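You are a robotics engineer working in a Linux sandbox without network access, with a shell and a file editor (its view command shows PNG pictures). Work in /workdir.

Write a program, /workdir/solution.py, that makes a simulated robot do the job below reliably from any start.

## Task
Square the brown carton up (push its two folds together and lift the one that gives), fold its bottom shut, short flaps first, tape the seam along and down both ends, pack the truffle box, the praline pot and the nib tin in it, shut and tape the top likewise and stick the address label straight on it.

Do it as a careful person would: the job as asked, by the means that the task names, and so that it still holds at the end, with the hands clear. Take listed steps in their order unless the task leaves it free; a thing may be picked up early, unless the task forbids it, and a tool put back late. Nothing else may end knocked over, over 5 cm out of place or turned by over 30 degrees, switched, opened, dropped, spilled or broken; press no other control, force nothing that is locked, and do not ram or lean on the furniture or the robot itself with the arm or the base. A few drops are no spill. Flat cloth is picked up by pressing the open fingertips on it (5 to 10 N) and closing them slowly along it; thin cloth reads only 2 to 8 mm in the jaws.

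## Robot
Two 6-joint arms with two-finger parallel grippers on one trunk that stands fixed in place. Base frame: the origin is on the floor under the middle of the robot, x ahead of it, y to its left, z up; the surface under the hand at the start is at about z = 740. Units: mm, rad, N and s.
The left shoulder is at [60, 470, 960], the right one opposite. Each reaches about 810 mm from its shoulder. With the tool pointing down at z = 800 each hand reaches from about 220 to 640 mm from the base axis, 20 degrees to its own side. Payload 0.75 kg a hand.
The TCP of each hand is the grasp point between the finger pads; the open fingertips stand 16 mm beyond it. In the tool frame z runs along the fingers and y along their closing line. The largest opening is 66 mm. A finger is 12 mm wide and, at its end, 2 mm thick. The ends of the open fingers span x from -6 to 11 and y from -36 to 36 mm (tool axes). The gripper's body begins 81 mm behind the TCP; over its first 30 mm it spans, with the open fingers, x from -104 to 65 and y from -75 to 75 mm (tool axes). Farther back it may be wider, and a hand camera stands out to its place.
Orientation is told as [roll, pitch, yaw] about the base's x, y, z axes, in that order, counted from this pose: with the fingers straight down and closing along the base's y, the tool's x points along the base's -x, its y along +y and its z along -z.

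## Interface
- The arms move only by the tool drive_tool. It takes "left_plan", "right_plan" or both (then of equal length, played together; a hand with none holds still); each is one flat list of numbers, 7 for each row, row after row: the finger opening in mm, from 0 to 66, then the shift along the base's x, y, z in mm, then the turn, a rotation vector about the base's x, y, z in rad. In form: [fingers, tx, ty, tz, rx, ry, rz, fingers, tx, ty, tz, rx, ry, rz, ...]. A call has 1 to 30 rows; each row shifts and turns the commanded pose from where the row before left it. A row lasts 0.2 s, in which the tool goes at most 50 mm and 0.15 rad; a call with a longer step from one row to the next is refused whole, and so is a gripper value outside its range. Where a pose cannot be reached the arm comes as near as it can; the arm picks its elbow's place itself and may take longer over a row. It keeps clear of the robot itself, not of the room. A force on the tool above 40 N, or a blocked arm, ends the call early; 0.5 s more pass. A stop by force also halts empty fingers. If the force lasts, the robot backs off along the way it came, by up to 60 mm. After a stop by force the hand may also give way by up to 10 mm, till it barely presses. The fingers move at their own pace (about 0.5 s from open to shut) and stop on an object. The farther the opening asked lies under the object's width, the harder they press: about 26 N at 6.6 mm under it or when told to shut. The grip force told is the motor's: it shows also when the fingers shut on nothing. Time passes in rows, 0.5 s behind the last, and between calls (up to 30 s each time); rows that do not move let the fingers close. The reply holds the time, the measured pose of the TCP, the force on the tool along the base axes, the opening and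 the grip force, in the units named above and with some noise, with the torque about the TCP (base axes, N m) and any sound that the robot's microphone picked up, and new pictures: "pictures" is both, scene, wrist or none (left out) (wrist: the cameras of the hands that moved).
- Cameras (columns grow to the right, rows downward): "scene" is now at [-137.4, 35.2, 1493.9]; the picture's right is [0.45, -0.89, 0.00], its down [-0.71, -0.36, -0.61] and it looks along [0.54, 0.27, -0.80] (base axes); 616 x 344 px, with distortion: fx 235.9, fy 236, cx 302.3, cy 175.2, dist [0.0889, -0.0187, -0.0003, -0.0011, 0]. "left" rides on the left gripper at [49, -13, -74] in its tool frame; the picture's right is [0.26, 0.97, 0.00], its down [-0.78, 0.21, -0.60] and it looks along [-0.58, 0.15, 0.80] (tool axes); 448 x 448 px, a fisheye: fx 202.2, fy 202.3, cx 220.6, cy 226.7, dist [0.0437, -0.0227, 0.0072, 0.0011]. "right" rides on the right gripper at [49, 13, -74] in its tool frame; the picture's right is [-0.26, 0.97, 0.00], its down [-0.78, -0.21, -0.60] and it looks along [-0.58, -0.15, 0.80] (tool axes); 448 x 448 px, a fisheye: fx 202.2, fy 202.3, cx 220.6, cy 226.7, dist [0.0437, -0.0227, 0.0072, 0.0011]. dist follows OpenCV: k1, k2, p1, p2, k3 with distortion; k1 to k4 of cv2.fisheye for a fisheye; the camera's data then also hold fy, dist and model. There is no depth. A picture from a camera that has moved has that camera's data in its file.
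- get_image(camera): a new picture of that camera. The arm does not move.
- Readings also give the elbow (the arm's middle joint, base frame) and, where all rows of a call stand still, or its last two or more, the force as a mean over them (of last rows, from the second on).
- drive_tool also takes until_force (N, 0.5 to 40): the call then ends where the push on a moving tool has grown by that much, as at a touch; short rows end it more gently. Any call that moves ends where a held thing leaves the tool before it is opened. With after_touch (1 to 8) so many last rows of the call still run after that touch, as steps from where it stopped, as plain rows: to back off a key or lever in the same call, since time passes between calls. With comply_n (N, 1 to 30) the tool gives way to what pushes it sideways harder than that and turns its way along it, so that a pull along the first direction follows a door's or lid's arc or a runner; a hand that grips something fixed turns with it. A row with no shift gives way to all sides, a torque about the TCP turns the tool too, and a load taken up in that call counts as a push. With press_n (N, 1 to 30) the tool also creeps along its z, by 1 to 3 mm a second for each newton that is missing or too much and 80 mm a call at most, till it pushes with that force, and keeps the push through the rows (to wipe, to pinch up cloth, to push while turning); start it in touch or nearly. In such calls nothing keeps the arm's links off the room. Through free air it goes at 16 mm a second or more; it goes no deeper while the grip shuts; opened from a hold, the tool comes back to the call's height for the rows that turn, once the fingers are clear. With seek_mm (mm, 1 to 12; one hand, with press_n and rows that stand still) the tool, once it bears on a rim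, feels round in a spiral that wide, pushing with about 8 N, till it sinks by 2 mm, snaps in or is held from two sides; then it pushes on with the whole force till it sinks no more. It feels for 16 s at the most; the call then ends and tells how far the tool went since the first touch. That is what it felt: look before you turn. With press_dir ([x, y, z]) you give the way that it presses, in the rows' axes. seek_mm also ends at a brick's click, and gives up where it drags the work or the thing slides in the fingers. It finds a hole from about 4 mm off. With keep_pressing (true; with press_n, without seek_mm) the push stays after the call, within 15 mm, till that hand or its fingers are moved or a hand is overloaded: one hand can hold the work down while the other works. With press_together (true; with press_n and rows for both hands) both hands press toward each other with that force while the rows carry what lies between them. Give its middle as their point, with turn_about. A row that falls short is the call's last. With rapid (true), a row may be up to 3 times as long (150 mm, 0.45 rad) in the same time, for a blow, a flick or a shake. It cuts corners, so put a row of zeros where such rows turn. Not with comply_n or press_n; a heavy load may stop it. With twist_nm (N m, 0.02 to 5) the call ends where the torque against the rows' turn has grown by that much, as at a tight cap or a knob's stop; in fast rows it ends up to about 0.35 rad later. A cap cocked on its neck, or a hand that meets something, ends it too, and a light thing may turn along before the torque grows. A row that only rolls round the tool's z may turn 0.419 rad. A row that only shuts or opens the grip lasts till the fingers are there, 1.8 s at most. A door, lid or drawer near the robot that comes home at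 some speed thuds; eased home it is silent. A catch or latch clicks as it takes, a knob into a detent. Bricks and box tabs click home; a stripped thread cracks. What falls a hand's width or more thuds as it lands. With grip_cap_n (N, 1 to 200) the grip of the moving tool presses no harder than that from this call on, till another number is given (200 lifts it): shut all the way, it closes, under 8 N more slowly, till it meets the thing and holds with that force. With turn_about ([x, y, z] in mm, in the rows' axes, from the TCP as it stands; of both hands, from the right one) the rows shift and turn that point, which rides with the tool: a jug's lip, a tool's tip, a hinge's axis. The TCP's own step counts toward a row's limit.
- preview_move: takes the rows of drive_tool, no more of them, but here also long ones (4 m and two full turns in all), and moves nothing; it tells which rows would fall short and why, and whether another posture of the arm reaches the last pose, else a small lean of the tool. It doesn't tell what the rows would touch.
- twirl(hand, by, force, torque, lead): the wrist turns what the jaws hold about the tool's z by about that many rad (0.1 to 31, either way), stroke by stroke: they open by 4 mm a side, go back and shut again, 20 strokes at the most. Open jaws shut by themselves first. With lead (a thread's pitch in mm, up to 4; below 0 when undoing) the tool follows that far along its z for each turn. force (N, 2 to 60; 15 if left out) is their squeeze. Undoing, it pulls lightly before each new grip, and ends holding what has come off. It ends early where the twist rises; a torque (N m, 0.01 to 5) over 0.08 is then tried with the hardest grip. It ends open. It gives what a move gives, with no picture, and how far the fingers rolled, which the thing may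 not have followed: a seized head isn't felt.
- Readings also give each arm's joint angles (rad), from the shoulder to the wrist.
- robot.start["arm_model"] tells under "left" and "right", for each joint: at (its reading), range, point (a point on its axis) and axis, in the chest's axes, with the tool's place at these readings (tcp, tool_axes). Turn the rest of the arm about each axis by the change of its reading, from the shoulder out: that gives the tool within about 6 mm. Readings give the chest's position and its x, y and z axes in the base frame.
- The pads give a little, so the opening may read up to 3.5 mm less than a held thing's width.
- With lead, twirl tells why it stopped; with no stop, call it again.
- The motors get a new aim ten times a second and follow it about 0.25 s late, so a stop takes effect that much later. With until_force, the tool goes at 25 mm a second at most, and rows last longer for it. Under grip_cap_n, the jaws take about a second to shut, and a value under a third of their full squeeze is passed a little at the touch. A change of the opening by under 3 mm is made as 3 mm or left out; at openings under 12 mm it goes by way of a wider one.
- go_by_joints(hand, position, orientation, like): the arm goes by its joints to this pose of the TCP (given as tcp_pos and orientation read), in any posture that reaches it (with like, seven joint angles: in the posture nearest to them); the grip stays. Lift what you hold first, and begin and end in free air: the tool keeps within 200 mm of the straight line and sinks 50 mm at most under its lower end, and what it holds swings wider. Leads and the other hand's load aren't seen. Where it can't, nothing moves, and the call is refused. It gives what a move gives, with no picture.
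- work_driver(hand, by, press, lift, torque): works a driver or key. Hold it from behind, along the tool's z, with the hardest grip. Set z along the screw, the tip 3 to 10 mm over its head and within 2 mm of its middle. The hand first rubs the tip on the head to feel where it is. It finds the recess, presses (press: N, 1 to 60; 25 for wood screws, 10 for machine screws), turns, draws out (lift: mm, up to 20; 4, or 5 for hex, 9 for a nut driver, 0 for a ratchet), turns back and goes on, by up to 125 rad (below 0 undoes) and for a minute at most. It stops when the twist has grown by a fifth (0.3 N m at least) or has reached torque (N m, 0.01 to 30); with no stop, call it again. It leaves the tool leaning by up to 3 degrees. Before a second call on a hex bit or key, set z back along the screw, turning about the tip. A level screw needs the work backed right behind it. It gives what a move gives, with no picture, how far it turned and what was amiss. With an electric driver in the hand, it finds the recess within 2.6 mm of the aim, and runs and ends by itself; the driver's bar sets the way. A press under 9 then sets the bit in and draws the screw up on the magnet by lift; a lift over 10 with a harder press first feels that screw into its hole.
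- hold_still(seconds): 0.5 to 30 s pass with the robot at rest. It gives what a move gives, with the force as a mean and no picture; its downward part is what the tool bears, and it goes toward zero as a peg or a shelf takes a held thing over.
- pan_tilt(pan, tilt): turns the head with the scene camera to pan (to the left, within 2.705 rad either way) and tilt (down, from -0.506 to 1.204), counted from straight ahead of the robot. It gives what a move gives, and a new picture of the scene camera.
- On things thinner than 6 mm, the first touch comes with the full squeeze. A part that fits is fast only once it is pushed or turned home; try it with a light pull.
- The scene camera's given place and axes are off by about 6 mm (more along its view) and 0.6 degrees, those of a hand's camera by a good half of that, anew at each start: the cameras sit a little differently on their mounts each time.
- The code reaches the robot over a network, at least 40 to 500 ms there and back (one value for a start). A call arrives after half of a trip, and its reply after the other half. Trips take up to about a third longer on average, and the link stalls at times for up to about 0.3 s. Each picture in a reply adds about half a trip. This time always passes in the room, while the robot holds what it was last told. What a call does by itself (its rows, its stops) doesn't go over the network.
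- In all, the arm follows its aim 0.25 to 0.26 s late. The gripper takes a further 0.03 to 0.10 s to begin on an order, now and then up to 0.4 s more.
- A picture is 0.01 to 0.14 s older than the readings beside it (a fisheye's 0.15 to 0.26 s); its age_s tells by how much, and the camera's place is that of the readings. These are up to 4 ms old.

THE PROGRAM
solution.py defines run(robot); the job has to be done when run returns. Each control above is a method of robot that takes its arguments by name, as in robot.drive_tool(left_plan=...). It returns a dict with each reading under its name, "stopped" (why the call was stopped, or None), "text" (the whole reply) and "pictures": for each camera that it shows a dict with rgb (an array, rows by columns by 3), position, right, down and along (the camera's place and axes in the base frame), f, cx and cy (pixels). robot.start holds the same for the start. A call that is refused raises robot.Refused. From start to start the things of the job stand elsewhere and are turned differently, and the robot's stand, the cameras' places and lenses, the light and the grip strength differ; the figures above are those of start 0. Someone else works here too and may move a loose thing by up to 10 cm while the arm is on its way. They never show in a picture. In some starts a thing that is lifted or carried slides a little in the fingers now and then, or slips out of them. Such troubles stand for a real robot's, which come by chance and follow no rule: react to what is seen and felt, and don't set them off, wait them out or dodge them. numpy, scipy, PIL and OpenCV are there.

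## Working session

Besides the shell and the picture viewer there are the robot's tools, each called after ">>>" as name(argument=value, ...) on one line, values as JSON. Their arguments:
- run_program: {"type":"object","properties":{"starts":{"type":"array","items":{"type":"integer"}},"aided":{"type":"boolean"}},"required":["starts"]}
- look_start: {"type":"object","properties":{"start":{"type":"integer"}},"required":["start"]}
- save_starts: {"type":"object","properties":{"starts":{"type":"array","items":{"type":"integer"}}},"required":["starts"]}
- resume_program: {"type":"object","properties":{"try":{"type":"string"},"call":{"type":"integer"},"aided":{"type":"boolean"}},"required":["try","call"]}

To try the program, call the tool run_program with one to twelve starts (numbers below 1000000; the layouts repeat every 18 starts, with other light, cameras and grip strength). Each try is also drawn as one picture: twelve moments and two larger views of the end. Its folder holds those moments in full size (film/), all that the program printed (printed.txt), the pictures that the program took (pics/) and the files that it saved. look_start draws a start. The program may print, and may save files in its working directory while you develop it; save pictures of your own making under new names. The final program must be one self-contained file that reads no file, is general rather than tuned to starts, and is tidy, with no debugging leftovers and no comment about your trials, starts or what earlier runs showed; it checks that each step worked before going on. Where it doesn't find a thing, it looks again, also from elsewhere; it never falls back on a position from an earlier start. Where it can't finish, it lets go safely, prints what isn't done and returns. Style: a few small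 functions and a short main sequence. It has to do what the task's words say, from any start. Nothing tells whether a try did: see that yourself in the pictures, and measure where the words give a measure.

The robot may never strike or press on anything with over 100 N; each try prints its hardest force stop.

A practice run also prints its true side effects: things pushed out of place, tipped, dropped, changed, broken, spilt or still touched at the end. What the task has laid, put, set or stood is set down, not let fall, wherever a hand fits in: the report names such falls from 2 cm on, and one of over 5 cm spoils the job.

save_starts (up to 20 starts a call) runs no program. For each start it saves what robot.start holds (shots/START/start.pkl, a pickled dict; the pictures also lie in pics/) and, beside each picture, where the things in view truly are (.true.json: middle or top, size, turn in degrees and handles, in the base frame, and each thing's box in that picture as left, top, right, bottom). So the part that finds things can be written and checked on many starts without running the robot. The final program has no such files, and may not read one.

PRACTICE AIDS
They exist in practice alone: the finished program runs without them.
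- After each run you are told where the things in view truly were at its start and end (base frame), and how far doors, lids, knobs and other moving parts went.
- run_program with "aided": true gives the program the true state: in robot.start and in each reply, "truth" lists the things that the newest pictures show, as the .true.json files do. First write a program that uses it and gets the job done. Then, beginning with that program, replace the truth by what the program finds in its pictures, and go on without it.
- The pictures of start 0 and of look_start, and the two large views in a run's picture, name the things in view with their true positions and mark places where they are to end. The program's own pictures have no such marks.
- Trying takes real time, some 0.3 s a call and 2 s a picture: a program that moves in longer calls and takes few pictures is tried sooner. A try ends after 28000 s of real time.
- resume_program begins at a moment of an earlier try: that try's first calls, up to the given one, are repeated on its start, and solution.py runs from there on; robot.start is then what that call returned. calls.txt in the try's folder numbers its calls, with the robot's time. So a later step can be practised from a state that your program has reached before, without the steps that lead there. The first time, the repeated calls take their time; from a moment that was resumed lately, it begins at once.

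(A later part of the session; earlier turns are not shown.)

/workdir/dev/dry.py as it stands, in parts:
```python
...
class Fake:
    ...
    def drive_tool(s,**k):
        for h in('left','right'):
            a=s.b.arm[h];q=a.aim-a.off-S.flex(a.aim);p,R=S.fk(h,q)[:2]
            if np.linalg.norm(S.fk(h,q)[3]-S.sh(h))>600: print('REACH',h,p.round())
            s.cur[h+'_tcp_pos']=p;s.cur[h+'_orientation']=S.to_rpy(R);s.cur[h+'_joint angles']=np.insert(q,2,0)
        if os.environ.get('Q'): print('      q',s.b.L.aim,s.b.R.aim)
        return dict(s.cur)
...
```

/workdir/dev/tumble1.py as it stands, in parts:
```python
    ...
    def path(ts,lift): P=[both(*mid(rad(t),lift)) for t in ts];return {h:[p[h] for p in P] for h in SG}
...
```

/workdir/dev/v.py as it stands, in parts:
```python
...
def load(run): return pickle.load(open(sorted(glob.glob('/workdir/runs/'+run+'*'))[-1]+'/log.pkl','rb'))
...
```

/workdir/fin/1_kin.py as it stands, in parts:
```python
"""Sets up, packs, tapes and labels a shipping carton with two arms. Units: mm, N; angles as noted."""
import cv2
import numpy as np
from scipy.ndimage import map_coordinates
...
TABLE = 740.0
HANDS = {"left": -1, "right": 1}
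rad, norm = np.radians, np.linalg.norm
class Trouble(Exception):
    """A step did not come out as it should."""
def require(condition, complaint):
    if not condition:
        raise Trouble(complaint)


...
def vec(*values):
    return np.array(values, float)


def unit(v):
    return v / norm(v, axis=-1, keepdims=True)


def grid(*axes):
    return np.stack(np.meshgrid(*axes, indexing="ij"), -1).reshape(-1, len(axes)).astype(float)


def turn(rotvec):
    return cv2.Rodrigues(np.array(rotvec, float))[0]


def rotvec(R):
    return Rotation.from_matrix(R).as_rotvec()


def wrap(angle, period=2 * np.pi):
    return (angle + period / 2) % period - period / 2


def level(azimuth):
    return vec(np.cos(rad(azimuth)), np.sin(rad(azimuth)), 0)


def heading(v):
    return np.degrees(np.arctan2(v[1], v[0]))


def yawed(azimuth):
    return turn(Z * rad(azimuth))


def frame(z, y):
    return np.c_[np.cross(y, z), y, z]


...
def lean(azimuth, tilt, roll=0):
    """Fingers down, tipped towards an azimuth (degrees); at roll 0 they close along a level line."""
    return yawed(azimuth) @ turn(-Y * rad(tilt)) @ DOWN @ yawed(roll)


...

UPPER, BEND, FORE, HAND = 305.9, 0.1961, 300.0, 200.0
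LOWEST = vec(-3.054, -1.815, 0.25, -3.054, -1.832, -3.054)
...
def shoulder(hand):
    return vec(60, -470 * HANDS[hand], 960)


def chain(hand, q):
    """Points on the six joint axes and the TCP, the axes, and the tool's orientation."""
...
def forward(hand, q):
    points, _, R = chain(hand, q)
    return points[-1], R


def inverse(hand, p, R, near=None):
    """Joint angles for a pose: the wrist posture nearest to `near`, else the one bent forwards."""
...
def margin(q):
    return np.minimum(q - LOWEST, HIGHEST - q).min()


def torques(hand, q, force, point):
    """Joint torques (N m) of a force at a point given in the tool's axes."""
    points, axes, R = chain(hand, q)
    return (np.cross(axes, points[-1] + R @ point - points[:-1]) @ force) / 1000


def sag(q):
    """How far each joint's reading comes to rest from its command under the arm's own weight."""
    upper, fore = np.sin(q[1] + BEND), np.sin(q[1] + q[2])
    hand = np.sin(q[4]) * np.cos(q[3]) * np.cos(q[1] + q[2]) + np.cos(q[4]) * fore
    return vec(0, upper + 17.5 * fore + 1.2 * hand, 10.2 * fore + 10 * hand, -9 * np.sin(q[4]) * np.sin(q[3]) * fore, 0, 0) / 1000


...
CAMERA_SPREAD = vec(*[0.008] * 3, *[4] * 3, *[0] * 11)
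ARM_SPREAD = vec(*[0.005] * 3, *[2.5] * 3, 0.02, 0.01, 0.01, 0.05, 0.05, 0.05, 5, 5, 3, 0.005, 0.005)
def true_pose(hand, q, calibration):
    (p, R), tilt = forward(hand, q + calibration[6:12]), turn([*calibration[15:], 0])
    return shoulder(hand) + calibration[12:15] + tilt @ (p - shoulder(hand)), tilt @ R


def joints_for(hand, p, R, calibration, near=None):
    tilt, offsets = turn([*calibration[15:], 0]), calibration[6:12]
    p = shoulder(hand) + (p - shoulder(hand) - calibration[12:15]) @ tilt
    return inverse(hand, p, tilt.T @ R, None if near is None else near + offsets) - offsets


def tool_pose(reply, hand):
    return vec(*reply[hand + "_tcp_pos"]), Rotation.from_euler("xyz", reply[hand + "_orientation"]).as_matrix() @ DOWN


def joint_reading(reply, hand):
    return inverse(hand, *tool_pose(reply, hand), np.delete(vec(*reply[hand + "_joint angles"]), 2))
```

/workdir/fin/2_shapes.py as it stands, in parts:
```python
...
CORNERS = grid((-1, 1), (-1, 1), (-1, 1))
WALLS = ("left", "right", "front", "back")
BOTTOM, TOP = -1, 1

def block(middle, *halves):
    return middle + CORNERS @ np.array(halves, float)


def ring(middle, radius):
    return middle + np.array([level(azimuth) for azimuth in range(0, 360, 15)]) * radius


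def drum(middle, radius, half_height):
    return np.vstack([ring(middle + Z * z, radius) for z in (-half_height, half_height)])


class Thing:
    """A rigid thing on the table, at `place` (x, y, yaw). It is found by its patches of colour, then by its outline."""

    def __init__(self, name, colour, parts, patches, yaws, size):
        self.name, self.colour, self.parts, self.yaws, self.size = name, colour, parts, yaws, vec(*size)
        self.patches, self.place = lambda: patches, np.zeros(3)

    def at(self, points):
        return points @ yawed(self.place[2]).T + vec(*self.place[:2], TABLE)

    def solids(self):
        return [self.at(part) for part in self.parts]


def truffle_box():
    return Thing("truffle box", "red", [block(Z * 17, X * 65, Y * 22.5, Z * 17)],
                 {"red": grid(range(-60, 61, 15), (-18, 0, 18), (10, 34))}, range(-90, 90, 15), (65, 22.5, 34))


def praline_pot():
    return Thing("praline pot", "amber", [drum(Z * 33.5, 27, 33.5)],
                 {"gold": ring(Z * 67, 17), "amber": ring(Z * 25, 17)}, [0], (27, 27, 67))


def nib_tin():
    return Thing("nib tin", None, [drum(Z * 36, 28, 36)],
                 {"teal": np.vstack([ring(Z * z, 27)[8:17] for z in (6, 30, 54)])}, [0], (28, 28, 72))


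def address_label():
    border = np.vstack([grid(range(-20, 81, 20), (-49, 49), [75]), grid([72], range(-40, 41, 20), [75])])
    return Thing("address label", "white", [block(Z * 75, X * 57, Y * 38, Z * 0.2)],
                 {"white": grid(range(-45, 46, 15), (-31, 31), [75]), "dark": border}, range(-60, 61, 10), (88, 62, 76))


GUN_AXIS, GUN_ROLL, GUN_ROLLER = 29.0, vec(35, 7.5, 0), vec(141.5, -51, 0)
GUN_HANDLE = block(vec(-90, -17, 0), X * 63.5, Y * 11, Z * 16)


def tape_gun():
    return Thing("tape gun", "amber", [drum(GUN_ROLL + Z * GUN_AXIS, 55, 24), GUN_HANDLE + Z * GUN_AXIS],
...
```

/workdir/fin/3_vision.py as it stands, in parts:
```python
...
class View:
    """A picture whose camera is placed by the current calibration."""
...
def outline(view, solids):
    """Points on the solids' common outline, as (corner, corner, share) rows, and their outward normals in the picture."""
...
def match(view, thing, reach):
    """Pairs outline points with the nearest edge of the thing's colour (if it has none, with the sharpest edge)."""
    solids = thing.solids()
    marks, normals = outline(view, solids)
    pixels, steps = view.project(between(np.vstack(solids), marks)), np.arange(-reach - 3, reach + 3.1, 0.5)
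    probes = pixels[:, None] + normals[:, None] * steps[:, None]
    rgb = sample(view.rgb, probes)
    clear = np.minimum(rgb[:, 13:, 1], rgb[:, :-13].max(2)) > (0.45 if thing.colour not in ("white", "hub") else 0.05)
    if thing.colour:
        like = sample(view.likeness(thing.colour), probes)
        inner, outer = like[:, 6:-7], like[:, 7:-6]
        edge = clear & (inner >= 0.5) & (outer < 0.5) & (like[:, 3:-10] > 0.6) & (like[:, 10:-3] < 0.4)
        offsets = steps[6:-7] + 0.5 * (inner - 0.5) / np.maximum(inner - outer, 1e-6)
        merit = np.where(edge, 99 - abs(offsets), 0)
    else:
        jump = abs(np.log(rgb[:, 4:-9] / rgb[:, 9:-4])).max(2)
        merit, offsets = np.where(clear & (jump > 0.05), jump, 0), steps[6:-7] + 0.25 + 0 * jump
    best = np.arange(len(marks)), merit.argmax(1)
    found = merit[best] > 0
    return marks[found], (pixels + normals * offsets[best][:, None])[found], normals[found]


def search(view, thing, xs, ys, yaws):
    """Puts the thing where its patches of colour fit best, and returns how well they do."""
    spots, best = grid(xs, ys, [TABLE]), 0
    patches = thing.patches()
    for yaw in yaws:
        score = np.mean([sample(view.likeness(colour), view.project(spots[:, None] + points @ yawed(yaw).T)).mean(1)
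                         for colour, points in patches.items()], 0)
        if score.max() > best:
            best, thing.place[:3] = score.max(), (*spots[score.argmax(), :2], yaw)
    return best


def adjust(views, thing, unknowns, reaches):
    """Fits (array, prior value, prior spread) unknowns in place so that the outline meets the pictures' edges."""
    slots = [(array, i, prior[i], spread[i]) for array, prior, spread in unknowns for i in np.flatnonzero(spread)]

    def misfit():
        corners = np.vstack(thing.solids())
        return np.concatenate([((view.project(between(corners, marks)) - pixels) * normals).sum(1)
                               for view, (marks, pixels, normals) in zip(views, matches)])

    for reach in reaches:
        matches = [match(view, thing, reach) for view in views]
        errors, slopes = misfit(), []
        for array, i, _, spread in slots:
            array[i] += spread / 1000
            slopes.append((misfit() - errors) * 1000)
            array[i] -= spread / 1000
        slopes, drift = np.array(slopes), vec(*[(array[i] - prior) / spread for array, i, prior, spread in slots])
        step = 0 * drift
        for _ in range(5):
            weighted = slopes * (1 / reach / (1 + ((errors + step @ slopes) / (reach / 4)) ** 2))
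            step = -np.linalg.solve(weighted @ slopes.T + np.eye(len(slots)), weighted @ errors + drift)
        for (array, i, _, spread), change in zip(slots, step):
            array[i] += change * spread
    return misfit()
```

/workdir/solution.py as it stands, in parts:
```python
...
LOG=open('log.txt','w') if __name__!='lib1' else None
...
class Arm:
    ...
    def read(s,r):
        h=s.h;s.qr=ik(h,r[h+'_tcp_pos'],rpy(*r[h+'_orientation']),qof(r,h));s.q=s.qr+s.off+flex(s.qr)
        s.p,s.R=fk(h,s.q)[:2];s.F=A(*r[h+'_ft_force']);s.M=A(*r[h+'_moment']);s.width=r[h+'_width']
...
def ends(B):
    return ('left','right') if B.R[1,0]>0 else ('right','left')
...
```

```bash
cd /workdir && python3 - <<'E'
import re
s=open('fin/1_kin.py').read()
s=s.replace('import cv2\n','from collections import namedtuple\n\nimport cv2\n')
open('fin/1_kin.py','w').write(s)
s=open('fin/2_shapes.py').read()
a=s.index('class Thing:');b=s.index('GUN_AXIS, GUN_ROLL')
s=s[:a]+'''class Thing:
    """A rigid thing at `place` (x, y, yaw), found by its patches of colour and then by its outline."""

    def __init__(self, name, colour, parts, patches, yaws, bounds):
        self.name, self.colour, self.parts, self.patches, self.yaws = name, colour, parts, patches, yaws
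        self.middle, *self.halves, self.radius, self.height = bounds
        self.place, self.spread = np.zeros(3), vec(15, 15, 10 * (len(yaws) > 1))

    def at(self, points):
        return points @ yawed(self.place[2]).T + vec(*self.place[:2], TABLE)

    def solids(self):
        return [self.at(part) for part in self.parts]

    def distance(self, points):
        local = (points - self.at(X * self.middle)) @ yawed(self.place[2])
        beyond = abs(local[:, :2]) - self.halves
        beside = norm(np.maximum(beyond, 0), axis=1) + np.minimum(beyond.max(1), 0) - self.radius
        return np.maximum(beside, local[:, 2] - self.height).min()


def truffle_box():
    patches = {"red": grid(range(-60, 61, 15), (-18, 0, 18), (10, 34))}
    return Thing("truffle box", "red", [block(Z * 17, X * 65, Y * 22.5, Z * 17)], patches, range(-90, 90, 15), (0, 65, 22.5, 0, 34))


def praline_pot():
    patches = {"gold": ring(Z * 67, 17), "amber": ring(Z * 25, 17)}
    return Thing("praline pot", "amber", [drum(Z * 33.5, 27, 33.5)], patches, [0], (0, 0, 0, 27, 67))


def nib_tin():
    patches = {"teal": np.vstack([ring(Z * z, 27)[8:17] for z in (6, 30, 54)])}
    return Thing("nib tin", None, [drum(Z * 36, 28, 36)], patches, [0], (0, 0, 0, 28, 72))


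def address_label():
    feeder = np.vstack([grid(range(-20, 81, 20), (-49, 49), [75]), grid([72], range(-40, 41, 20), [75])])
    patches = {"white": grid(range(-45, 46, 15), (-31, 31), [75]), "dark": feeder}
    return Thing("address label", "white", [block(Z * 75, X * 57, Y * 38, Z * 0.2)], patches, range(-60, 61, 10), (15, 72, 60, 0, 76))


GUN_AXIS, GUN_ROLL, GUN_ROLLER = 29.0, vec(35, 7.5, 0), vec(141.5, -51, 0)
GUN_HANDLE = block(vec(-90, -17, 0), X * 63.5, Y * 11, Z * 16)


def tape_gun():
    patches = {"red": np.vstack([grid(range(-145, -30, 10), [-17], [40]), ring(GUN_ROLL + Z * 56, 22)[::2]]),
               "orange": ring(GUN_ROLL + Z * 53, 47)}
    parts = [drum(GUN_ROLL + Z * GUN_AXIS, 55, 24), GUN_HANDLE + Z * GUN_AXIS]
    return Thing("tape gun", "amber", parts, patches, range(-60, 61, 6), (0, 115, 22, 40, 56))


class Carton:
    """`place` is x, y, yaw and the corners' angle. While it lies, its near wall is the roof and its lower end faces the robot."""
    name, colour, yaws = "carton", "card", range(50, 141, 5)

    def __init__(self):
        self.place, self.spread, self.standing = vec(0, 0, 0, 2), vec(15, 15, 5, 0), False
        self.flaps = {(wall, end): np.zeros(1) for wall in WALLS for end in (LOWER, UPPER)}

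    @property
    def pose(self):
        x, y, yaw, corner = self.place
        along = level(yaw)
        if not self.standing:
            return vec(x, y, TABLE + 4 + 75 * np.sin(rad(corner))), np.c_[along, Z, np.cross(along, Z)]
        return vec(x, y, TABLE + (50 if self.flaps["far", LOWER] > 45 else 124)), yawed(yaw)

    def wall(self, name):
        """Middle, outward normal, direction of the flaps' creases and half length."""
        p, R = self.pose
        across = R @ level(180 - self.place[3])
        sign = 1 if name in ("left", "near") else -1
        if name in HANDS:
            out = np.cross(across, R[:, 2]) * sign
            return p + R[:, 0] * 110 * sign + out * 2, out, across, 75
        return p + (across * 75 + R[:, 1] * 2) * sign, R[:, 1] * sign, R[:, 0], 110

    def flap(self, name, angle, end=UPPER):
        """A flap's pivot, and its direction and outward normal when it is folded by `angle` degrees."""
        middle, out, _, _ = self.wall(name)
        axis, cos, sin = self.pose[1][:, 2] * end, np.cos(rad(angle)), np.sin(rad(angle))
        return middle + axis * (44 if name in HANDS else 48), axis * cos - out * sin, axis * sin + out * cos

    def solids(self):
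        solids = []
        for name in WALLS:
            middle, out, crease, half = self.wall(name)
            solids.append(block(middle, crease * (half + 1), out * 1.5, np.cross(out, crease) * 47.5))
            for end in (LOWER, UPPER):
                pivot, span, normal = self.flap(name, self.flaps[name, end][0], end)
                solids.append(block(pivot + span * 38, crease * (half - 2.4), span * 38, normal * 1.5))
        return solids

    @property
    def patches(self):
        points = np.vstack([solid[[0, 3, 4, 7]] * 0.9 + solid.mean(0) * 0.1 for solid in self.solids()])
        return {"card": (points - vec(*self.place[:2], TABLE)) @ yawed(self.place[2])}

    def distance(self, points):
        p, R = self.pose
        return (abs((points - p) @ R) - vec(114, 79, 124)).max(1).min()


'''
s=s.replace('WALLS = ("left", "right", "front", "back")\nBOTTOM, TOP = -1, 1','WALLS = ("left", "right", "near", "far")\nLOWER, UPPER = -1, 1')
open('fin/2_shapes.py','w').write(s)
s=open('fin/1_kin.py').read()
s=s.replace('UPPER, BEND, FORE, HAND','UPPER_ARM, BEND, FOREARM, HAND').replace('* UPPER\n','* UPPER_ARM\n').replace('* FORE\n','* FOREARM\n')
s=re.sub(r'\bUPPER\b','UPPER_ARM',s);s=re.sub(r'\bFORE\b','FOREARM',s)
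open('fin/1_kin.py','w').write(s)
s=open('fin/3_vision.py').read()
s=s.replace('patches = thing.patches()','patches = thing.patches')
s=s.replace('''    return marks[found], (pixels + normals * offsets[best][:, None])[found], normals[found]''','''    visible = clear[:, clear.shape[1] // 2].sum()
    return marks[found], (pixels + normals * offsets[best][:, None])[found], normals[found], visible''')
s=s.replace('(marks, pixels, normals) in zip','(marks, pixels, normals, _) in zip')
s=s.replace('''pictures' edges."""
    slots''','''pictures' edges.

    Returns for each view the share of the visible outline that does."""
    slots''')
s=s.replace('''    return misfit()
''','''    parts = np.split(misfit(), np.cumsum([len(found[0]) for found in matches]))
    return vec(*[(abs(part) < 1.2).sum() / max(found[3], 8) for part, found in zip(parts, matches)])
''')
open('fin/3_vision.py','w').write(s)
E
cat > fin/4_motion.py <<'E'
# ---------------------------------------------------------------- moving the arms

STIFFNESS, FRICTION = vec(43, 265, 227, 12, 37, 10), vec(1.5, 13, 5, 3, 3, 3) / 1000
NO_PUSH = np.zeros(3)
Aim = namedtuple("Aim", "p R opening push", defaults=(None, None))


def tips(point, R, opening=None, push=None):
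    return Aim(point - 16 * R[:, 2], R, opening, push)


def hand_points(aim):
    """Points all over the fingers, the rail, the cameras and the wrist."""
    half = (66 if aim.opening is None else aim.opening) / 2
    fingers = [grid((2 - wide, 2 + wide), (-half - thick, -half, half, half + thick), [z])
               for z, wide, thick in ((16, 6, 2), (1, 12, 8), (-14, 19, 15), (-45, 30, 28))]
    body = [grid((-25, 25), (-75, -38, 0, 38, 75), (-72, -100)), grid((37, 62), (-25, 25), (-62, -86)),
            grid((-45, -75, -104), (-22, 22), (-100, -130)), grid((-25, 25), (-30, 30), (-140, -200))]
    return aim.p + np.vstack(fingers + body) @ aim.R.T


class Arm:
    """Commands a soft arm so that it truly gets to its aim, and pushes there as asked."""

    def __init__(self, cell, hand):
        self.cell, self.hand, self.calibration = cell, hand, cell.calibrations[hand]
        self.opening, self.push, self.push_point, self.holding = 66, NO_PUSH, np.zeros(3), None
        self.aim, self.drag, self.command = self.q, np.zeros(6), forward(hand, self.q - sag(self.q))

    @property
    def q(self):
        return joint_reading(self.cell.reply, self.hand)

    @property
    def width(self):
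        return self.cell.reply[self.hand + "_width"]

    @property
    def pose(self):
        return Aim(*true_pose(self.hand, self.q, self.calibration))

    @property
    def goal(self):
        return Aim(*true_pose(self.hand, self.aim, self.calibration))

    def ease(self, aim, things=()):
        """The room (mm, or hundredths of a radian) that a pose leaves to the things, the robot and the joints' ends."""
        q, wrist = joints_for(self.hand, aim.p, aim.R, self.calibration), aim.p - aim.R[:, 2] * HAND
        span, points = norm(wrist - shoulder(self.hand)), hand_points(aim) if things else None
        return min(100 * margin(q), 100 * q[4] - 20, 600 - span, span - 170, max(wrist[0] - 205, wrist[2] - 865),
                   *[thing.distance(points) for thing in things])

    def row(self, q, opening, push):
        self.drag = np.clip(self.drag + (q - self.aim) / 0.003, -1, 1)
        self.aim, self.opening, self.push = q, opening, push
        p, R = forward(self.hand, q - sag(q) + FRICTION * self.drag + torques(self.hand, q, push, self.push_point) / STIFFNESS)
        shift, spin = p - self.command[0], rotvec(R @ self.command[1].T)
        excess = max(1, norm(shift) / 49.5, norm(spin) / 0.149)
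        self.command = self.command[0] + shift / excess, turn(spin / excess) @ self.command[1]
        return [float(value) for value in (opening, *shift / excess, *spin / excess)]

    def correct(self, shift, spin=NO_PUSH):
        """Notes that the hand is off by so much, which the next rows make up for."""
        self.command = self.command[0] + shift, turn(spin) @ self.command[1]

    def move(self, way, **options):
        self.cell.move({self: way}, **options)

    def shift(self, offset, opening=None, push=None, **options):
        self.move(Aim(self.goal.p + offset, self.goal.R, opening, push), **options)

    def grip(self, opening, hold=3, **options):
        self.shift(0 * Z, opening, hold=hold, trim=0, **options)

    def travel(self, aim, floor=950, load=(), swing=0.12):
        """Goes by the joints, with the shoulder raised so that the hand and its load pass above `floor`."""
        def raised(q):
            p, R = true_pose(self.hand, q, self.calibration)
            low = np.vstack([hand_points(Aim(p, R)), *[p + R @ point for point in load]])[:, 2].min()
            return q if low > floor - 3 or q[1] < -1 else raised(q - np.eye(6)[1] * (floor - low) / 800)

        end = joints_for(self.hand, aim.p, aim.R, self.calibration)
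        way = np.array([self.aim, *map(raised, np.linspace(self.aim, end, 2 + int(abs(end - self.aim).max() / 0.15))), end])
        spots = np.array([forward(self.hand, q)[0] for q in way])
        rows = np.r_[0, np.cumsum(np.maximum(norm(np.diff(way, axis=0), axis=1) / swing, norm(np.diff(spots, axis=0), axis=1) / 30))]
        track = np.array([np.interp(np.linspace(0, rows[-1], 2 + int(rows[-1])), rows, joint) for joint in way.T]).T
        opening = self.opening if aim.opening is None else aim.opening
        self.cell.play({self: [(q, opening, self.push) for q in track[1:]]}, hold=1, trim=0.8)

    def park(self, floor=950):
        self.travel(Aim(vec(320, -430 * HANDS[self.hand], 1060), lean(0, 15)), floor)


class Cell:
    """The robot, and what it knows of the things on its table."""

    def __init__(self, robot):
        self.robot, self.reply = robot, robot.start
        self.calibrations = {camera: np.zeros(17) for camera in (*HANDS, "scene")}
        self.left, self.right = self.arms = [Arm(self, hand) for hand in HANDS]
        self.carton, self.gun, self.label = Carton(), tape_gun(), address_label()
        self.goods = [truffle_box(), praline_pot(), nib_tin()]

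    @property
    def others(self):
        return [*self.goods, self.gun, self.label]

    def both(self, left_way, right_way, **options):
        self.move({self.left: left_way, self.right: right_way}, **options)

    def move(self, ways, step=15, swing=0.11, hold=2, trim=0.8, **options):
        """Takes arms through their aims in straight lines, by `step` mm or `swing` rad a row."""
        tracks = {arm: [(arm.aim, arm.opening, arm.push)] for arm in ways}
        for aims in zip(*[way if isinstance(way, list) else [way] for way in ways.values()]):
            starts = [true_pose(arm.hand, track[-1][0], arm.calibration) for arm, track in tracks.items()]
            legs = [(aim.p - p, rotvec(aim.R @ R.T)) for aim, (p, R) in zip(aims, starts)]
            count = 1 + int(max(max(norm(shift) / step, norm(spin) / swing) for shift, spin in legs))
            for (arm, track), aim, (p, R), (shift, spin) in zip(tracks.items(), aims, starts, legs):
                _, opening, push = track[-1]
                for share in np.arange(1, count + 1) / count:
                    q = joints_for(arm.hand, p + shift * share, turn(spin * share) @ R, arm.calibration, track[-1][0])
                    track.append((q, opening if aim.opening is None else aim.opening,
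                                  push if aim.push is None else push + (aim.push - push) * share))
        self.play({arm: track[1:] for arm, track in tracks.items()}, hold, trim, **options)

    def play(self, tracks, hold, trim, **options):
        """Sends the rows. In free air, `trim` is the share of the remaining error to make up for in the next move."""
        for arm, track in tracks.items():
            require(min(margin(q) for q, _, _ in track) > 0, f"the {arm.hand} arm cannot reach its aim")
            track += track[-1:] * hold
        done = 0
        while done < len(track):
            plans = {arm.hand + "_plan": sum((arm.row(*state) for state in tracks[arm][done:done + 30]), []) for arm in tracks}
            self.reply = self.robot.drive_tool(**plans, **options)
            if not self.reply["stopped"] and "out of reach" not in self.reply["text"]:
                done += 30
                continue
            for arm in tracks:
                arm.aim, arm.command = arm.q, tool_pose(self.reply, arm.hand)
            let_go = "left the tool" in self.reply["text"] and not any(arm.holding for arm in tracks)
            require(let_go, f"a move was stopped ({self.reply['stopped']})")
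            done += np.argmin([norm(q - arm.aim) for q, _, _ in track[done:done + 30]])
        for arm in tracks:
            arm.correct(trim * (arm.pose.p - arm.goal.p), 0.75 * trim * rotvec(arm.pose.R @ arm.goal.R.T))

    def wait(self, seconds):
        self.reply = self.robot.hold_still(seconds=seconds)

    def look(self, *cameras):
        return [View(name, self.robot.get_image(camera=name)["pictures"][name], self.reply, self.calibrations[name])
                for name in cameras]

    def find(self, thing, view):
        """Looks for a thing all over the table."""
        score = search(view, thing, range(240, 740, 8), range(-620, 440, 8), thing.yaws)
        require(score > 0.2 and fit([view], thing).min() > 0.3, f"the {thing.name} is not to be seen")

    def track(self, thing, *cameras, flaps=()):
        """Measures a thing again, even if it has been shoved aside, and returns how far it has gone."""
        views, before = self.look("scene", *cameras), thing.place.copy()
        if fit(views, thing, flaps).min() < 0.6:
            xs, ys = before[:2, None] + np.arange(-130, 131, 5)
            search(views[0], thing, xs, ys, before[2] + np.arange(-40, 41, 5) * (thing.spread[2] > 0))
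            require(fit(views, thing, flaps).min() > 0.5, f"the {thing.name} is not as it should be")
        return norm((thing.place - before)[:3])


E
cat >> fin/3_vision.py <<'E'
def fit(views, thing, flaps=()):
    """Fits a thing's place, and the angles of the named upper flaps."""
    angles = [thing.flaps[name, UPPER] for name in flaps]
    unknowns = [(thing.place, thing.place.copy(), thing.spread)] + [(angle, angle.copy(), [15]) for angle in angles]
    return adjust(views, thing, unknowns, (8, 5, 3, 2, 2))


E
cat > fin/5_setup.py <<'E'
# ---------------------------------------------------------------- getting to know the scene and the arms

def survey(cell):
    cell.robot.pan_tilt(pan=0.0, tilt=0.95)
    for arm in cell.arms:
        arm.park()
    view, = cell.look("scene")
    for thing in (cell.carton, *cell.others):
        cell.find(thing, view)


def viewpoints(arm, carton, random):
    """Poses from which the hand's camera sees the flat carton, with the wrist in all kinds of postures."""
    corners, aims = np.vstack(carton.solids()), []
    while len(aims) < 9:
        p = carton.pose[0] + random.uniform((-220, -200, 130), (150, 200, 270)) - Y * 60 * HANDS[arm.hand]
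        aim = Aim(p, lean(*random.uniform((-180, 0, -180), (180, 85, 180))), 66)
        rays, roll = unit((corners - p) @ aim.R - vec(49, 0, -74)), abs(inverse(arm.hand, p, aim.R)[3])
        in_view = (rays @ vec(-0.58, -0.15 * HANDS[arm.hand], 0.8) > 0.5) & (rays[:, 0] > -0.4)
        if (in_view.mean() > 0.6 and np.digitize(roll, (0.8, 1.8)) == len(aims) % 3 and arm.ease(aim) > 20
                and p[0] < 640 and (p - aim.R[:, 2] * HAND)[0] > 200 and hand_points(aim)[:, 2].min() > 870):
            aims.append(aim)
    return sorted(aims, key=lambda aim: inverse(arm.hand, aim.p, aim.R)[3])


def calibrate(cell):
    """The flat carton serves as the pattern from which the cameras' mounts and the joints' offsets are learned."""
    carton, random = cell.carton, np.random.default_rng(0)
    cell.track(carton)
    views = []
    for arm in cell.arms:
        for aim in viewpoints(arm, carton, random):
            arm.travel(aim, floor=880, swing=0.14)
            cell.wait(0.5)
            views += cell.look(arm.hand)
        arm.park()
    views += cell.look("scene")
    unknowns = [(calibration, np.zeros(17), CAMERA_SPREAD if camera == "scene" else ARM_SPREAD)
                for camera, calibration in cell.calibrations.items()]
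    shares = adjust(views, carton, unknowns + [(carton.place, carton.place.copy(), carton.spread)], (30, 20, 10, 5, 3, 2, 2))
    require(shares.min() > 0.6, "the pictures of the carton do not agree")
    for thing in cell.others:
        cell.find(thing, views[-1])


# ---------------------------------------------------------------- squaring the carton up and standing it on end

SHIFT = 150


def left_fold(place):
    return vec(*place[:2], TABLE + 4) + level(place[2]) * (110 + 75 * np.cos(rad(place[3])))


def right_fold(fold, yaw, corner):
    return fold - level(yaw) * (220 + 150 * np.cos(rad(corner))) + Z * 150 * np.sin(rad(corner))


def opening_room(cell, place):
    """The least room that the hands have while they square the carton up at a place and go on to pinch its roof."""
    fold, along, yaw = left_fold(place), level(place[2]), place[2]
    left_aims = [tips(fold + along * (13 - shift), lean(yaw + 180, tilt)) for shift, tilt in ((0, 10), (90, 30), (SHIFT - 40, 50))]
    right_aims = [tips(right_fold(fold, yaw, 0) - along * 17, lean(yaw, 26)),
                  Aim(fold - along * (SHIFT + 90) + Z * 170 - level(yaw - 90) * 150, lean(yaw - 90, 76, -90))]
    return min([cell.left.ease(aim, cell.others) for aim in left_aims] + [cell.right.ease(aim, cell.others) for aim in right_aims])


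def drag_into_place(cell):
    """Slides the flat carton under the fingertips to where both hands have room at its folds."""
    right, carton = cell.right, cell.carton
    target = max(grid(range(390, 431, 10), range(-230, -149, 10), (82, 86, 90, 94), [2]),
                 key=lambda place: min(opening_room(cell, place), 25) - norm((place[:3] - (410, -165, 90)) * (1, 0.5, 4)) / 10)
    for _ in range(4):
        cell.track(carton)
        if norm((carton.place - target)[:3] * (1, 1, 3)) < 12:
            return

        def on(place, height, force=0):
            return tips(vec(*place[:2], TABLE + 11 + height), lean(place[2] - 90, 5), 66, -Z * force)

        right.travel(on(carton.place, 50), floor=880)
        if cell.track(carton) > 8:
            continue
        right.move(on(carton.place, 6), step=12)
        right.move(on(carton.place, 0, 12), step=2, trim=0)
        right.move(on(target, 0, 12), step=8, swing=0.04, trim=0)
        right.move([on(target, 2), on(target, 60)], step=10)
        carton.place[:3] = target[:3]
        right.park()
    raise Trouble("the flat carton does not slide into place")


def square_up(cell):
    """The left fingers stop the one fold while the right ones push and lift the other, on to the creases' end."""
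    left, right, carton = cell.left, cell.right, cell.carton
    drag_into_place(cell)
    fold, yaw = left_fold(carton.place), carton.place[2]
    along = level(yaw)

    def stop(gap, height, tilt=10, force=0):
        return tips(fold + along * gap + Z * height, lean(yaw + 180, tilt), 66, -Z * force)

    def lift(corner, bite, height):
        return tips(right_fold(fold, yaw, corner) + along * bite + Z * height, lean(yaw, 26), 66)

    left.travel(stop(15, 90), floor=880)
    right.travel(lift(0, -20, 80), floor=880)
    require(cell.track(carton) < 6, "the carton has moved")
    cell.both(stop(14, 12), lift(0, -15, 12), step=12)
    cell.both(stop(13, 2), lift(0, -14, 4), step=4)
    left.move(stop(13, -4, force=12), step=2, trim=0)
    right.move(lift(0, 26, 4), step=5, trim=0)
    right.move([lift(corner, 30 - corner / 5, -3) for corner in (8, 16, 25, 40, 55)], step=6, trim=0)
    for shift, corner, tilt in ((0, 58, 12), (70, 60, 14), (110, 75, 32), (140, 90, 45), (SHIFT, 102, 50)):
        cell.both(stop(8 - shift, 3, tilt), lift(corner, 4 - shift, -2), step=6, trim=0)
    carton.place[:], carton.spread[3] = (*(fold - along * (SHIFT + 75))[:2], yaw, 101), 10
    cell.track(carton)
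    require(carton.place[3] > 80, "the carton has not opened")
    fold, yaw = left_fold(carton.place), carton.place[2]
    left.move([stop(35, 15, 48), stop(70, 100, 35), stop(110, 190, 25)], trim=0)
    left.park()
    right.move([lift(corner, 4, 0) for corner in (115, 125, 135, 139)], step=8, trim=0)
    cell.wait(8)
    right.move([lift(corner, 4, 5) for corner in (130, 115, 100, 85, 75)] + [lift(75, -40, 45)], step=8, trim=0)
    carton.place[:] = *(fold - along * 110)[:2], yaw, 90
    cell.track(carton)
    require(abs(carton.place[3] - 90) < 10, "the carton has not stayed square")


def stand_on_end(cell):
    """Pinches the roof at the bottom end and stands the carton bottom up where both hands can work on it."""
    right, carton, place = cell.right, cell.carton, vec(408, -148, 127, 90)
    pivot, out, _ = carton.flap("near", 0, LOWER)
    flat = frame(-out, -Z)

    def at(back, height, pitch):
        return Aim(pivot + out * back + Z * height, turn(np.cross(out, Z) * rad(pitch)) @ flat)

    def over(height):
        far = level(place[2] - 90)
        return Aim(vec(*place[:2], TABLE + 177 + height) + far * 77, frame(-Z, -far))

    right.travel(at(100, 110, 30)._replace(opening=60), floor=960)
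    require(cell.track(carton) < 6, "the carton has moved")
    right.move(at(104, 24, 14), step=20)
    right.move([at(50, 14, 5), at(5, 0, 0)], step=10)
    right.grip(0)
    require(1 < right.width < 8, "the carton's roof is not between the fingers")
    right.holding = carton
    right.move([at(5, 80, 15), at(-25, 130, 50), over(40)], swing=0.08, trim=0)
    right.move(over(15), step=10)
    right.move(over(0), step=4, trim=0)
    right.holding = None
    right.grip(40)
    right.shift(Z * 110)
    right.park(floor=980)
    carton.place[:], carton.standing = place, True
    cell.track(carton)


E
cat > fin/9_main.py <<'E'
# ---------------------------------------------------------------- the job

STEPS = [("finding the things", survey), ("calibrating the arms", calibrate), ("squaring the carton up", square_up),
         ("standing it bottom up", stand_on_end)]


def run(robot):
    cell = Cell(robot)
    for number, (name, step) in enumerate(STEPS):
        step(cell)
E
cat > dev/harness.py <<'E'


# ================= DEV HARNESS
import pickle,sys,traceback,base64,zlib,time
np.set_printoptions(precision=1,suppress=True,linewidth=200)
LOGF=open('log.txt','w');LOG=[]
def say(*a): print(*a,file=LOGF,flush=True)
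def I(v): return str(np.round(v).astype(int).tolist()).replace(' ','')
def where():
    f=sys._getframe(2);o=[]
    while f:
        if f.f_code.co_name not in('play','move','both','shift','grip','look','call','run','<listcomp>','wait','<module>','track2','run0') and f.f_globals is globals(): o.append(f.f_code.co_name)
        f=f.f_back
    return '<'.join(o[:2])
def flapline(T):
    return ' '.join('%s=%.0f'%(''.join(w[0] for w in n.split()[2:]),t['now']) for n,t in sorted(T.items()) if 'now' in t and abs(t['now'])>2.5 and 'back wall' not in n and 'right wall' not in n)
def truecarton(T):
    T={n[13:]:t for n,t in T.items() if n.startswith('brown carton')}
    th=[T[n+' wall']['now'] if n!='back' else 180-T['back wall']['now'] for n in('left','right','back') if n+' wall' in T]
    th=rad(np.mean(th)) if th else np.pi/2;d=vec(-np.cos(th),np.sin(th),0);m=vec(d[1],-d[0],0);P=[];Q=[]
    for n,c in {'left':110*X+2*m,'right':-110*X-2*m,'front':-75*d-2*Y,'back':75*d+2*Y}.items():
        for e,w in((-1,' bottom flap'),(1,' top flap')):
            if n+w in T: P.append(c+Z*e*(44 if n in HANDS else 48));Q.append(T[n+w]['pivot'])
        w=n+' wall' if n!='front' else ''
        if w in T: P.append(c);Q.append(T[w]['centre'])
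    if len(P)<4: return None
    P,Q=np.array(P),np.array(Q);R=Rotation.align_vectors(Q-Q.mean(0),P-P.mean(0))[0].as_matrix();p=Q.mean(0)-R@P.mean(0)
    return vec(p[0],p[1],heading(R[:,0]),np.degrees(th)),p,R
def trueplace(T,thing):
    if thing.name=='carton': t=truecarton(T);return t and (t[0],t[1][2])
    t=T.get({'tape gun':'red tape gun'}.get(thing.name,thing.name))
    return t and (vec(*t['centre'][:2],t['yaw']+90*(thing.name=='address label')),t['centre'][2])
class Spy:
    def __init__(s,robot): s.r=robot;s.start=robot.start;s.Refused=robot.Refused;s.n=N0;s.T={};s.cell=None;s.now={}
    def __getattr__(s,name):
        def call(**k):
            w=where()
            if FILM and name=='drive_tool' and any(f in w for f in FILM): k['pictures']='both'
            s.n+=1;r=getattr(s.r,name)(**k);e=dict(r,n=s.n,tag=w,call=name);LOG.append(e);c=s.cell
            s.now={t['name']:t for t in r.get('truth') or []} or s.now;s.T.update(s.now)
            if name=='get_image': e['of']={k:v for k,v in c.reply.items() if k not in('pictures','truth')};e['state']=snapshot(c)
            for l in r['text'].split('\n'):
                if l and not l.startswith(('left_','right_','time_s','chest','head pan','stops so','left joints','right joints','pictures')) and name!='get_image': say('   >>',l[:200])
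            if name=='drive_tool':
                o=''
                for a in c.arms:
                    if a.hand+'_plan' in k:
                        p,R=true_pose(a.hand,joint_reading(r,a.hand),a.calibration)
                        o+=' %s%s e%s F%s w%.1f'%(a.hand[0].upper(),I(p),I(p-a.goal.p),I(r[a.hand+'_ft_force']),r[a.hand+'_width'])
                t=truecarton(s.now) if k.get('pictures') else None
                say(s.n,w+o,'| '+flapline(s.now)+' '+I([*t[0],t[1][2]]) if t else '')
            return r
        return call
def snapshot(c):
    return pickle.dumps({k:v for k,v in c.__dict__.items() if k not in('robot','reply','left','right','arms')}|{'arms':[{k:v for k,v in a.__dict__.items() if k!='cell'} for a in c.arms]})
def restore(c,blob):
    d=pickle.loads(blob)
    for a,v in zip(c.arms,d.pop('arms')): a.__dict__.update(v)
    c.__dict__.update(d)
fit0=fit
def fit(views,thing,flaps=()):
    q=fit0(views,thing,flaps);t=trueplace(SPY.now,thing) if hasattr(thing,'place') and not getattr(thing,'held',0) else None
    e='' if not t else 'err %s z%.0f'%(np.round(np.r_[(thing.place-t[0])[:2],wrap((thing.place-t[0])[2:],180)*(thing.spread[2:]>0)],1),t[1])
    say('  %d fit'%SPY.n,thing.name,I(thing.place),'q',I(q*100),e,*(['flaps',I([thing.flaps[f,UPPER][0] for f in flaps]),flapline(SPY.now)] if flaps else []));return q
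run0=run;cell0=Cell.__init__
def init(c,robot):
    cell0(c,robot);robot.cell=c
    if STATE: restore(c,zlib.decompress(base64.b64decode(STATE)))
Cell.__init__=init
def spied(i,step):
    def go(cell):
        if not any(e.get('step')==i for e in LOG): pickle.dump((SPY.n,snapshot(cell)),open('state%d.pkl'%i,'wb'))
        LOG.append({'step':i});say('== step',i,STEPS0[i][0],'call',SPY.n,'cpu %.0f'%time.process_time())
        try: step(cell)
        except Exception: say(''.join(traceback.format_exc().splitlines(True)[-7:]));raise
    return go
STEPS0=list(STEPS);STEPS[:]=[(n,spied(i,f)) for i,(n,f) in enumerate(STEPS0)][FIRST:LAST+1]
def run(robot):
    global SPY
    SPY=Spy(robot)
    try:
        run0(SPY)
        if LAST+1<len(STEPS0): pickle.dump((SPY.n,snapshot(SPY.cell)),open('state%d.pkl'%(LAST+1),'wb'))
    except Exception: say('ABORT',traceback.format_exc()[-300:]);print('abort')
    say('== end call',SPY.n,'cpu %.0f'%time.process_time())
    for e in LOG:
        for p in (e.get('pictures') or {}).values(): p['rgb']=cv2.imencode('.png',p['rgb'])[1].tobytes()
    pickle.dump(LOG,open('log.pkl','wb'))
E
cat > dev/build.py <<'E'
# build.py final | build.py FIRST LAST [run] [film,tags] : writes solution.py
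import sys,glob,pickle,base64,zlib
src=''.join(open(f).read() for f in sorted(glob.glob('/workdir/fin/[0-9]*.py')))
a=sys.argv[1:]
if a[0]!='final':
    n0,state=0,''
    if len(a)>2 and a[2]!='-':
        d=sorted(glob.glob('/workdir/runs/'+a[2]+'*'))[-1];n0,blob=pickle.load(open(d+'/state%s.pkl'%a[0],'rb'));state=base64.b64encode(zlib.compress(blob)).decode()
        print('resume',d.split('/')[-1],'call',n0)
    src+='\nFIRST,LAST,N0,FILM,STATE=%s,%s,%d,%r,%r\n'%(a[0],a[1],n0,a[3].split(',') if len(a)>3 else [],state)+open('/workdir/dev/harness.py').read()
open('/workdir/solution.py','w').write(src)
E
python3 dev/build.py 0 3; grep -n "FOREARM\|UPPER_ARM" fin/1_kin.py | head -3
```

```text
77:UPPER_ARM, BEND, FOREARM, HAND = 305.9, 0.1961, 300.0, 200.0
94:    elbow = base + waist @ turn(Y * (q[1] + BEND))[:, 2] * UPPER_ARM
95:    wrist = elbow + forearm[:, 2] * FOREARM
```

```bash
cd /workdir && cat > dev/dry2.py <<'E'
# dry2.py [layouts] : runs the final modules against an ideal robot; prints the tightest margins per step. env OFF=seed for joint offsets
exec(open('/workdir/dev/v.py').read())
import traceback
LAY=pickle.load(open('/workdir/dev/layouts.pkl','rb'));START=pickle.load(open('/workdir/shots/0/start.pkl','rb'))
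def setq(c,a,q):
    p,R=forward(a.hand,q);c.reply[a.hand+'_tcp_pos']=p;c.reply[a.hand+'_orientation']=Rotation.from_matrix(R@DOWN.T).as_euler('xyz');c.reply[a.hand+'_joint angles']=np.insert(q,2,0)
def tag():
    f=sys._getframe(2)
    while f.f_code.co_name in('play','move','both','shift','grip','travel','park'): f=f.f_back
    return '%s:%d'%(f.f_code.co_name,f.f_lineno)
def limb(a,q):
    P=chain(a.hand,q+a.calibration[6:12])[0];return np.linspace(P[2],P[4],7)
def note(k,v,t):
    if v<W.get(k,(1e9,))[0]: W[k]=(v,t)
def play(c,tracks,hold,trim,**o):
    t=tag();N[0]+=1+len(next(iter(tracks.values())))//30;N[1]+=len(next(iter(tracks.values())))+hold+2.5
    for i in range(len(next(iter(tracks.values())))):
        for a,tr in tracks.items():
            q,w,push=tr[i];h=a.hand[0].upper();note(h+'jump',-abs(q-a.aim).max()*100+25,t);a.row(q,w,push);p,R=a.goal[:2];wr=p-R[:,2]*200;sp=norm(wr-shoulder(a.hand))
            note(h+'lim',100*margin(q),t+'q%d'%(1+np.argmin(np.minimum(q-LOWEST,HIGHEST-q))));note(h+'q5',100*q[4]-10,t);note(h+'reach',min(603-sp,sp-160),t);note(h+'deck',max(wr[0]-205,wr[2]-860),t)
            H=hand_points(Aim(p,R,w))
            for th in c.others:
                if th is not a.holding and th.name not in SKIP and not getattr(th,'held',0) and th is not getattr(c,'busy',0): note(h+th.name.split()[-1],th.distance(H),t)
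        if i%2==0:
            A,B=[hand_points(a.goal._replace(opening=a.opening)) for a in c.arms];LA,LB=[limb(a,a.aim) for a in c.arms];d=lambda u,v:norm(u[:,None]-v,axis=2).min()
            note('arms',min(d(A,B)-15,d(A,LB)-40,d(LA,B)-40,d(LA,LB)-70),t)
    for a in tracks: setq(c,a,a.aim);c.reply[a.hand+'_width']=a.opening if a.opening>0 else WIDTH.get(t.split(':')[0],3)
WIDTH={};SKIP=set()
Cell.play=play;Cell.track=lambda c,*a,**k:0;Cell.wait=lambda *a:0;Cell.look=lambda c,*a:[0]*len(a)
def find(c,th,view): th.place[:3]=[v for n,v in LAY[k].items() if n.endswith(th.name.split()[-1])][0]
Cell.find=find
class Fake:
    Refused=ZeroDivisionError
    def __getattr__(s,n): return lambda **k:0
if os.path.exists('/workdir/dev/stubs.py'): exec(open('/workdir/dev/stubs.py').read())
for k in [int(x) for x in sys.argv[1:]] or range(18):
    f=Fake();f.start=dict(START);c=Cell(f);out=[];N=[0,0]
    if os.environ.get('OFF'):
        for a in c.arms: a.calibration[6:12]=np.random.default_rng([k,int(os.environ['OFF']),HANDS[a.hand]+1]).normal(size=6)*ARM_SPREAD[6:12]
    for i,(name,step) in enumerate(STEPS):
        if step is calibrate: continue
        W={}
        try: step(c)
        except Exception: out.append(traceback.format_exc()[-400:]);break
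        if step is square_up and os.environ.get('V'): out.append(str(c.carton.place.round()))
        if i>=int(os.environ.get('F',0)): out+=['%s=%.0f(%s)'%(n,v,t) for n,(v,t) in W.items() if v<float(os.environ.get('M',8))]
    print(k,*out,'| calls %d t %.0f'%(N[0],N[1]*.2) if os.environ.get('V') else '')
E
V=1 python3 dev/dry2.py
```

```text
0 [ 410. -214.   90.   90.] Rgun=-6(square_up:110) Lpot=2(square_up:111) Rjump=-0(stand_on_end:155) Rlim=-4(stand_on_end:155q3) Rreach=-3(stand_on_end:155) | calls 35 t 109
1 [ 410. -204.   90.   90.] Rgun=-5(square_up:110) Lpot=-1(square_up:111) Rjump=-0(stand_on_end:155) Rlim=-4(stand_on_end:155q3) Rreach=-3(stand_on_end:155) | calls 35 t 109
2 [ 386. -204.   86.   90.] Ltin=6(square_up:110) Rjump=-0(stand_on_end:155) Rlim=-4(stand_on_end:155q3) Rreach=-3(stand_on_end:155) | calls 35 t 111
3 [ 390. -204.   90.   90.] Rjump=-0(stand_on_end:155) Rlim=-4(stand_on_end:155q3) Rreach=-3(stand_on_end:155) | calls 35 t 109
4 [ 410. -204.   90.   90.] Rgun=-6(square_up:110) Lpot=-11(square_up:111) Rjump=-0(stand_on_end:155) Rlim=-4(stand_on_end:155q3) Rreach=-3(stand_on_end:155) | calls 35 t 108
5 [ 390. -234.   90.   90.] Rjump=-0(stand_on_end:155) Rlim=-4(stand_on_end:155q3) Rreach=-3(stand_on_end:155) | calls 36 t 111
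6 [ 410. -214.   90.   90.] Rgun=-7(square_up:110) Lpot=-1(square_up:111) Rjump=-0(stand_on_end:155) Rlim=-4(stand_on_end:155q3) Rreach=-3(stand_on_end:155) | calls 35 t 109
7 [ 390. -204.   90.   90.] Rjump=-0(stand_on_end:155) Rlim=-4(stand_on_end:155q3) Rreach=-3(stand_on_end:155) | calls 35 t 109
8 [ 410. -224.   90.   90.] Rgun=-5(square_up:112) Ltin=-1(square_up:111) Rjump=-0(stand_on_end:155) Rlim=-4(stand_on_end:155q3) Rreach=-3(stand_on_end:155) | calls 35 t 110
9 [ 434. -204.   94.   90.] Rgun=6(square_up:109) Rjump=-0(stand_on_end:155) Rlim=-4(stand_on_end:155q3) Rreach=-3(stand_on_end:155) | calls 35 t 108
10 [ 400. -214.   90.   90.] Rgun=3(square_up:109) Lpot=-7(square_up:115) Ltin=-6(square_up:111) Rjump=-0(stand_on_end:155) Rlim=-4(stand_on_end:155q3) Rreach=-3(stand_on_end:155) | calls 35 t 108
11 [ 402. -204.   82.   90.] Llim=8(square_up:115q2) Lpot=2(square_up:115) Rjump=-0(stand_on_end:155) Rlim=-4(stand_on_end:155q3) Rreach=-3(stand_on_end:155) | calls 35 t 109
12 [ 410. -214.   90.   90.] Rgun=-5(square_up:110) Rjump=-0(stand_on_end:155) Rlim=-4(stand_on_end:155q3) Rreach=-3(stand_on_end:155) | calls 35 t 109
13 [ 400. -204.   90.   90.] Rgun=-5(square_up:110) Rjump=-0(stand_on_end:155) Rlim=-4(stand_on_end:155q3) Rreach=-3(stand_on_end:155) | calls 35 t 110
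14 [ 422. -224.   82.   90.] Llim=-15(square_up:115q2) Lreach=-3(square_up:115) Lpot=1(square_up:115) Rjump=-0(stand_on_end:155) Rlim=-4(stand_on_end:155q3) Rreach=-3(stand_on_end:155) | calls 35 t 110
15 [ 396. -204.   86.   90.] Rjump=-0(stand_on_end:155) Rlim=-4(stand_on_end:155q3) Rreach=-3(stand_on_end:155) | calls 35 t 108
16 [ 410. -214.   90.   90.] Rgun=-5(square_up:110) Lpot=-5(square_up:111) Rjump=-0(stand_on_end:155) Rlim=-4(stand_on_end:155q3) Rreach=-3(stand_on_end:155) | calls 35 t 109
17 [ 410. -214.   90.   90.] Rgun=-6(square_up:110) Rjump=-0(stand_on_end:155) Rlim=-4(stand_on_end:155q3) Rreach=-3(stand_on_end:155) | calls 35 t 109
```

```bash
cd /workdir && sed -n '109,112p;115p;155p' fin/5_setup.py; grep -E "^(2[3-9]|3[0-5]) " runs/024_start0/log.txt | cut -c1-90; grep -E "^([2-9]|1[0-9]) " runs/037_start0/log.txt | cut -c1-90 | head -8; grep -E "^1[3-8] " runs/024_start0/log.txt | cut -c1-130
```

```text
    cell.both(stop(14, 12), lift(0, -15, 12), step=12)
    cell.both(stop(13, 2), lift(0, -14, 4), step=4)
    left.move(stop(13, -4, force=12), step=2, trim=0)
    right.move(lift(0, 26, 4), step=5, trim=0)
        cell.both(stop(8 - shift, 3, tilt), lift(corner, 4 - shift, -2), step=6, trim=0)
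    right.shift(Z * 110)
23 back t70  R [ 407 -373  912] e[2.1 1.5 3.4] 1.1d F[ 1  0 -1] w66.0 | 
24  t71  R [ 407 -413  954] e[3.2 1.1 5.7] 1.1d F[ 2  1 -4] w66.0 | rbf=-0 bw=88 btf=0 bbf
25 look scene  rbf=-0 bw=88 btf=0 bbf=0 ftf=0 fbf=0 lw=92 ltf=0 lbf=-0
26 over t78  R [ 255 -188 1008] e[-1.4 -0.3  2.7] 0.5d F[ 1  6 -1] w60.1 | 
27  t80  R [ 254 -189  913] e[ 1.5 -0.8 -6.8] 0.8d F[1 0 3] w60.1 | 
28 in t83  R [ 350 -192  894] e[-1.1  1.4 -1.4] 0.7d F[-1 -3  4] w60.1 | bbf=0 bw=88 lbf=-
29 pinch t84  R [ 351 -191  895] e[-0.7  1.9 -0.4] 0.2d F[-1 -1  3] w2.6 | bbf=0 bw=88 lbf
30 up t86  R [ 351 -192  979] e[-0.3  1.5  3.1] 0.7d F[ 0  1 -5] w2.6 | bbf=0 bw=90 lbf=-0
31 up t89  R [ 381 -193 1049] e[ 0.1 -0.1  3.7] 0.3d F[-3 -4 -2] w2.6 | bbf=0 bw=90 lbf=-0
32 up t92  R [ 475 -170  981] e[-1.7 -0.5  4.1] 0.6d F[-9 -5 -4] w2.6 | bbf=0 bw=90 lbf=-0
33  t94  R [ 477 -169  935] e[-0.   0.8  3.4] 0.4d F[0 0 2] w2.6 | bbf=0 bw=90 lbf=-0 btf=
34 down t96  R [ 478 -171  920] e[ 1.3 -0.9  2.9] 0.1d F[-1  0  5] w2.6 | bbf=0 bw=90 lbf=
35  t97  R [ 478 -171  917] e[ 1.2 -1.2  0.3] 0.3d F[0 1 2] w29.6 | 
2 over t78  R [ 256 -190 1012] e[-0.5 -1.5  6.2] 0.5d F[ 1  6 -1] w60.1 | 
3  t80  R [ 254 -189  914] e[ 1.3 -0.9 -5.9] 1.0d F[0 0 3] w60.1 | 
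4 in t83  R [ 350 -192  894] e[-1.3  1.7 -1.6] 0.8d F[-1 -2  4] w60.1 | lw=92
5 pinch t84  R [ 351 -191  895] e[-0.   1.9 -0.4] 0.3d F[-2  0  1] w2.6 | 
6 up t90  R [ 472 -105  959] e[ 0.2 -0.2  2.2] 0.5d F[-10  -8  -4] w2.6 | lw=89
7  t92  R [ 472 -105  930] e[-0.1 -0.1 -1.6] 0.5d F[11 10  0] w2.6 | 
8 down t94  R [ 474 -107  919] e[ 2.  -2.3  1.5] 0.4d F[8 5 3] w2.6 | lw=89
9  t96  R [ 473 -107  919] e[ 1.5 -2.1  1.5] 0.4d F[5 4 1] w39.5 | 
13 a58 t35  L [420  46 755] e[ 3.2  5.9 -6.3] 1.0d F[ 8 -8 -6] w66.0 R [ 418 -275  887] e[ 5.8 -1.4  3.5] 1.3d F[ 6  1 -3] w66.0 |
14 a60 t38  L [420 -23 759] e[ 4.6  6.5 -2.8] 0.9d F[-9 14  1] w66.0 R [ 415 -342  890] e[ 3.9 -2.5  4.1] 1.2d F[ 6 -2 -2] w66.0 |
15 a75 t41  L [418 -62 756] e[ 2.5  3.2 -3.7] 0.4d F[ 8 -7 -4] w66.0 R [ 415 -346  905] e[ 3.9 -3.1  4. ] 1.0d F[ 0 -1 -3] w66.0 |
16 a90 t43  L [419 -89 756] e[ 3.7  3.4 -1.5] 0.6d F[-4  6  3] w66.0 R [ 415 -338  911] e[ 4.2 -3.1  4.5] 1.1d F[ 1 -1 -4] w66.0 |
17 a102 t45  L [423 -97 756] e[ 7.9  3.9 -0. ] 0.9d F[1 3 2] w66.0 R [ 419 -317  908] e[ 7.1 -3.8  4.9] 1.3d F[-5 -4  5] w65.8 | l
18  t46  L [411 -52 762] e[ 1.1 -1.2 -2.3] 0.4d F[ 8 -7 -5] w66.0 | 
```

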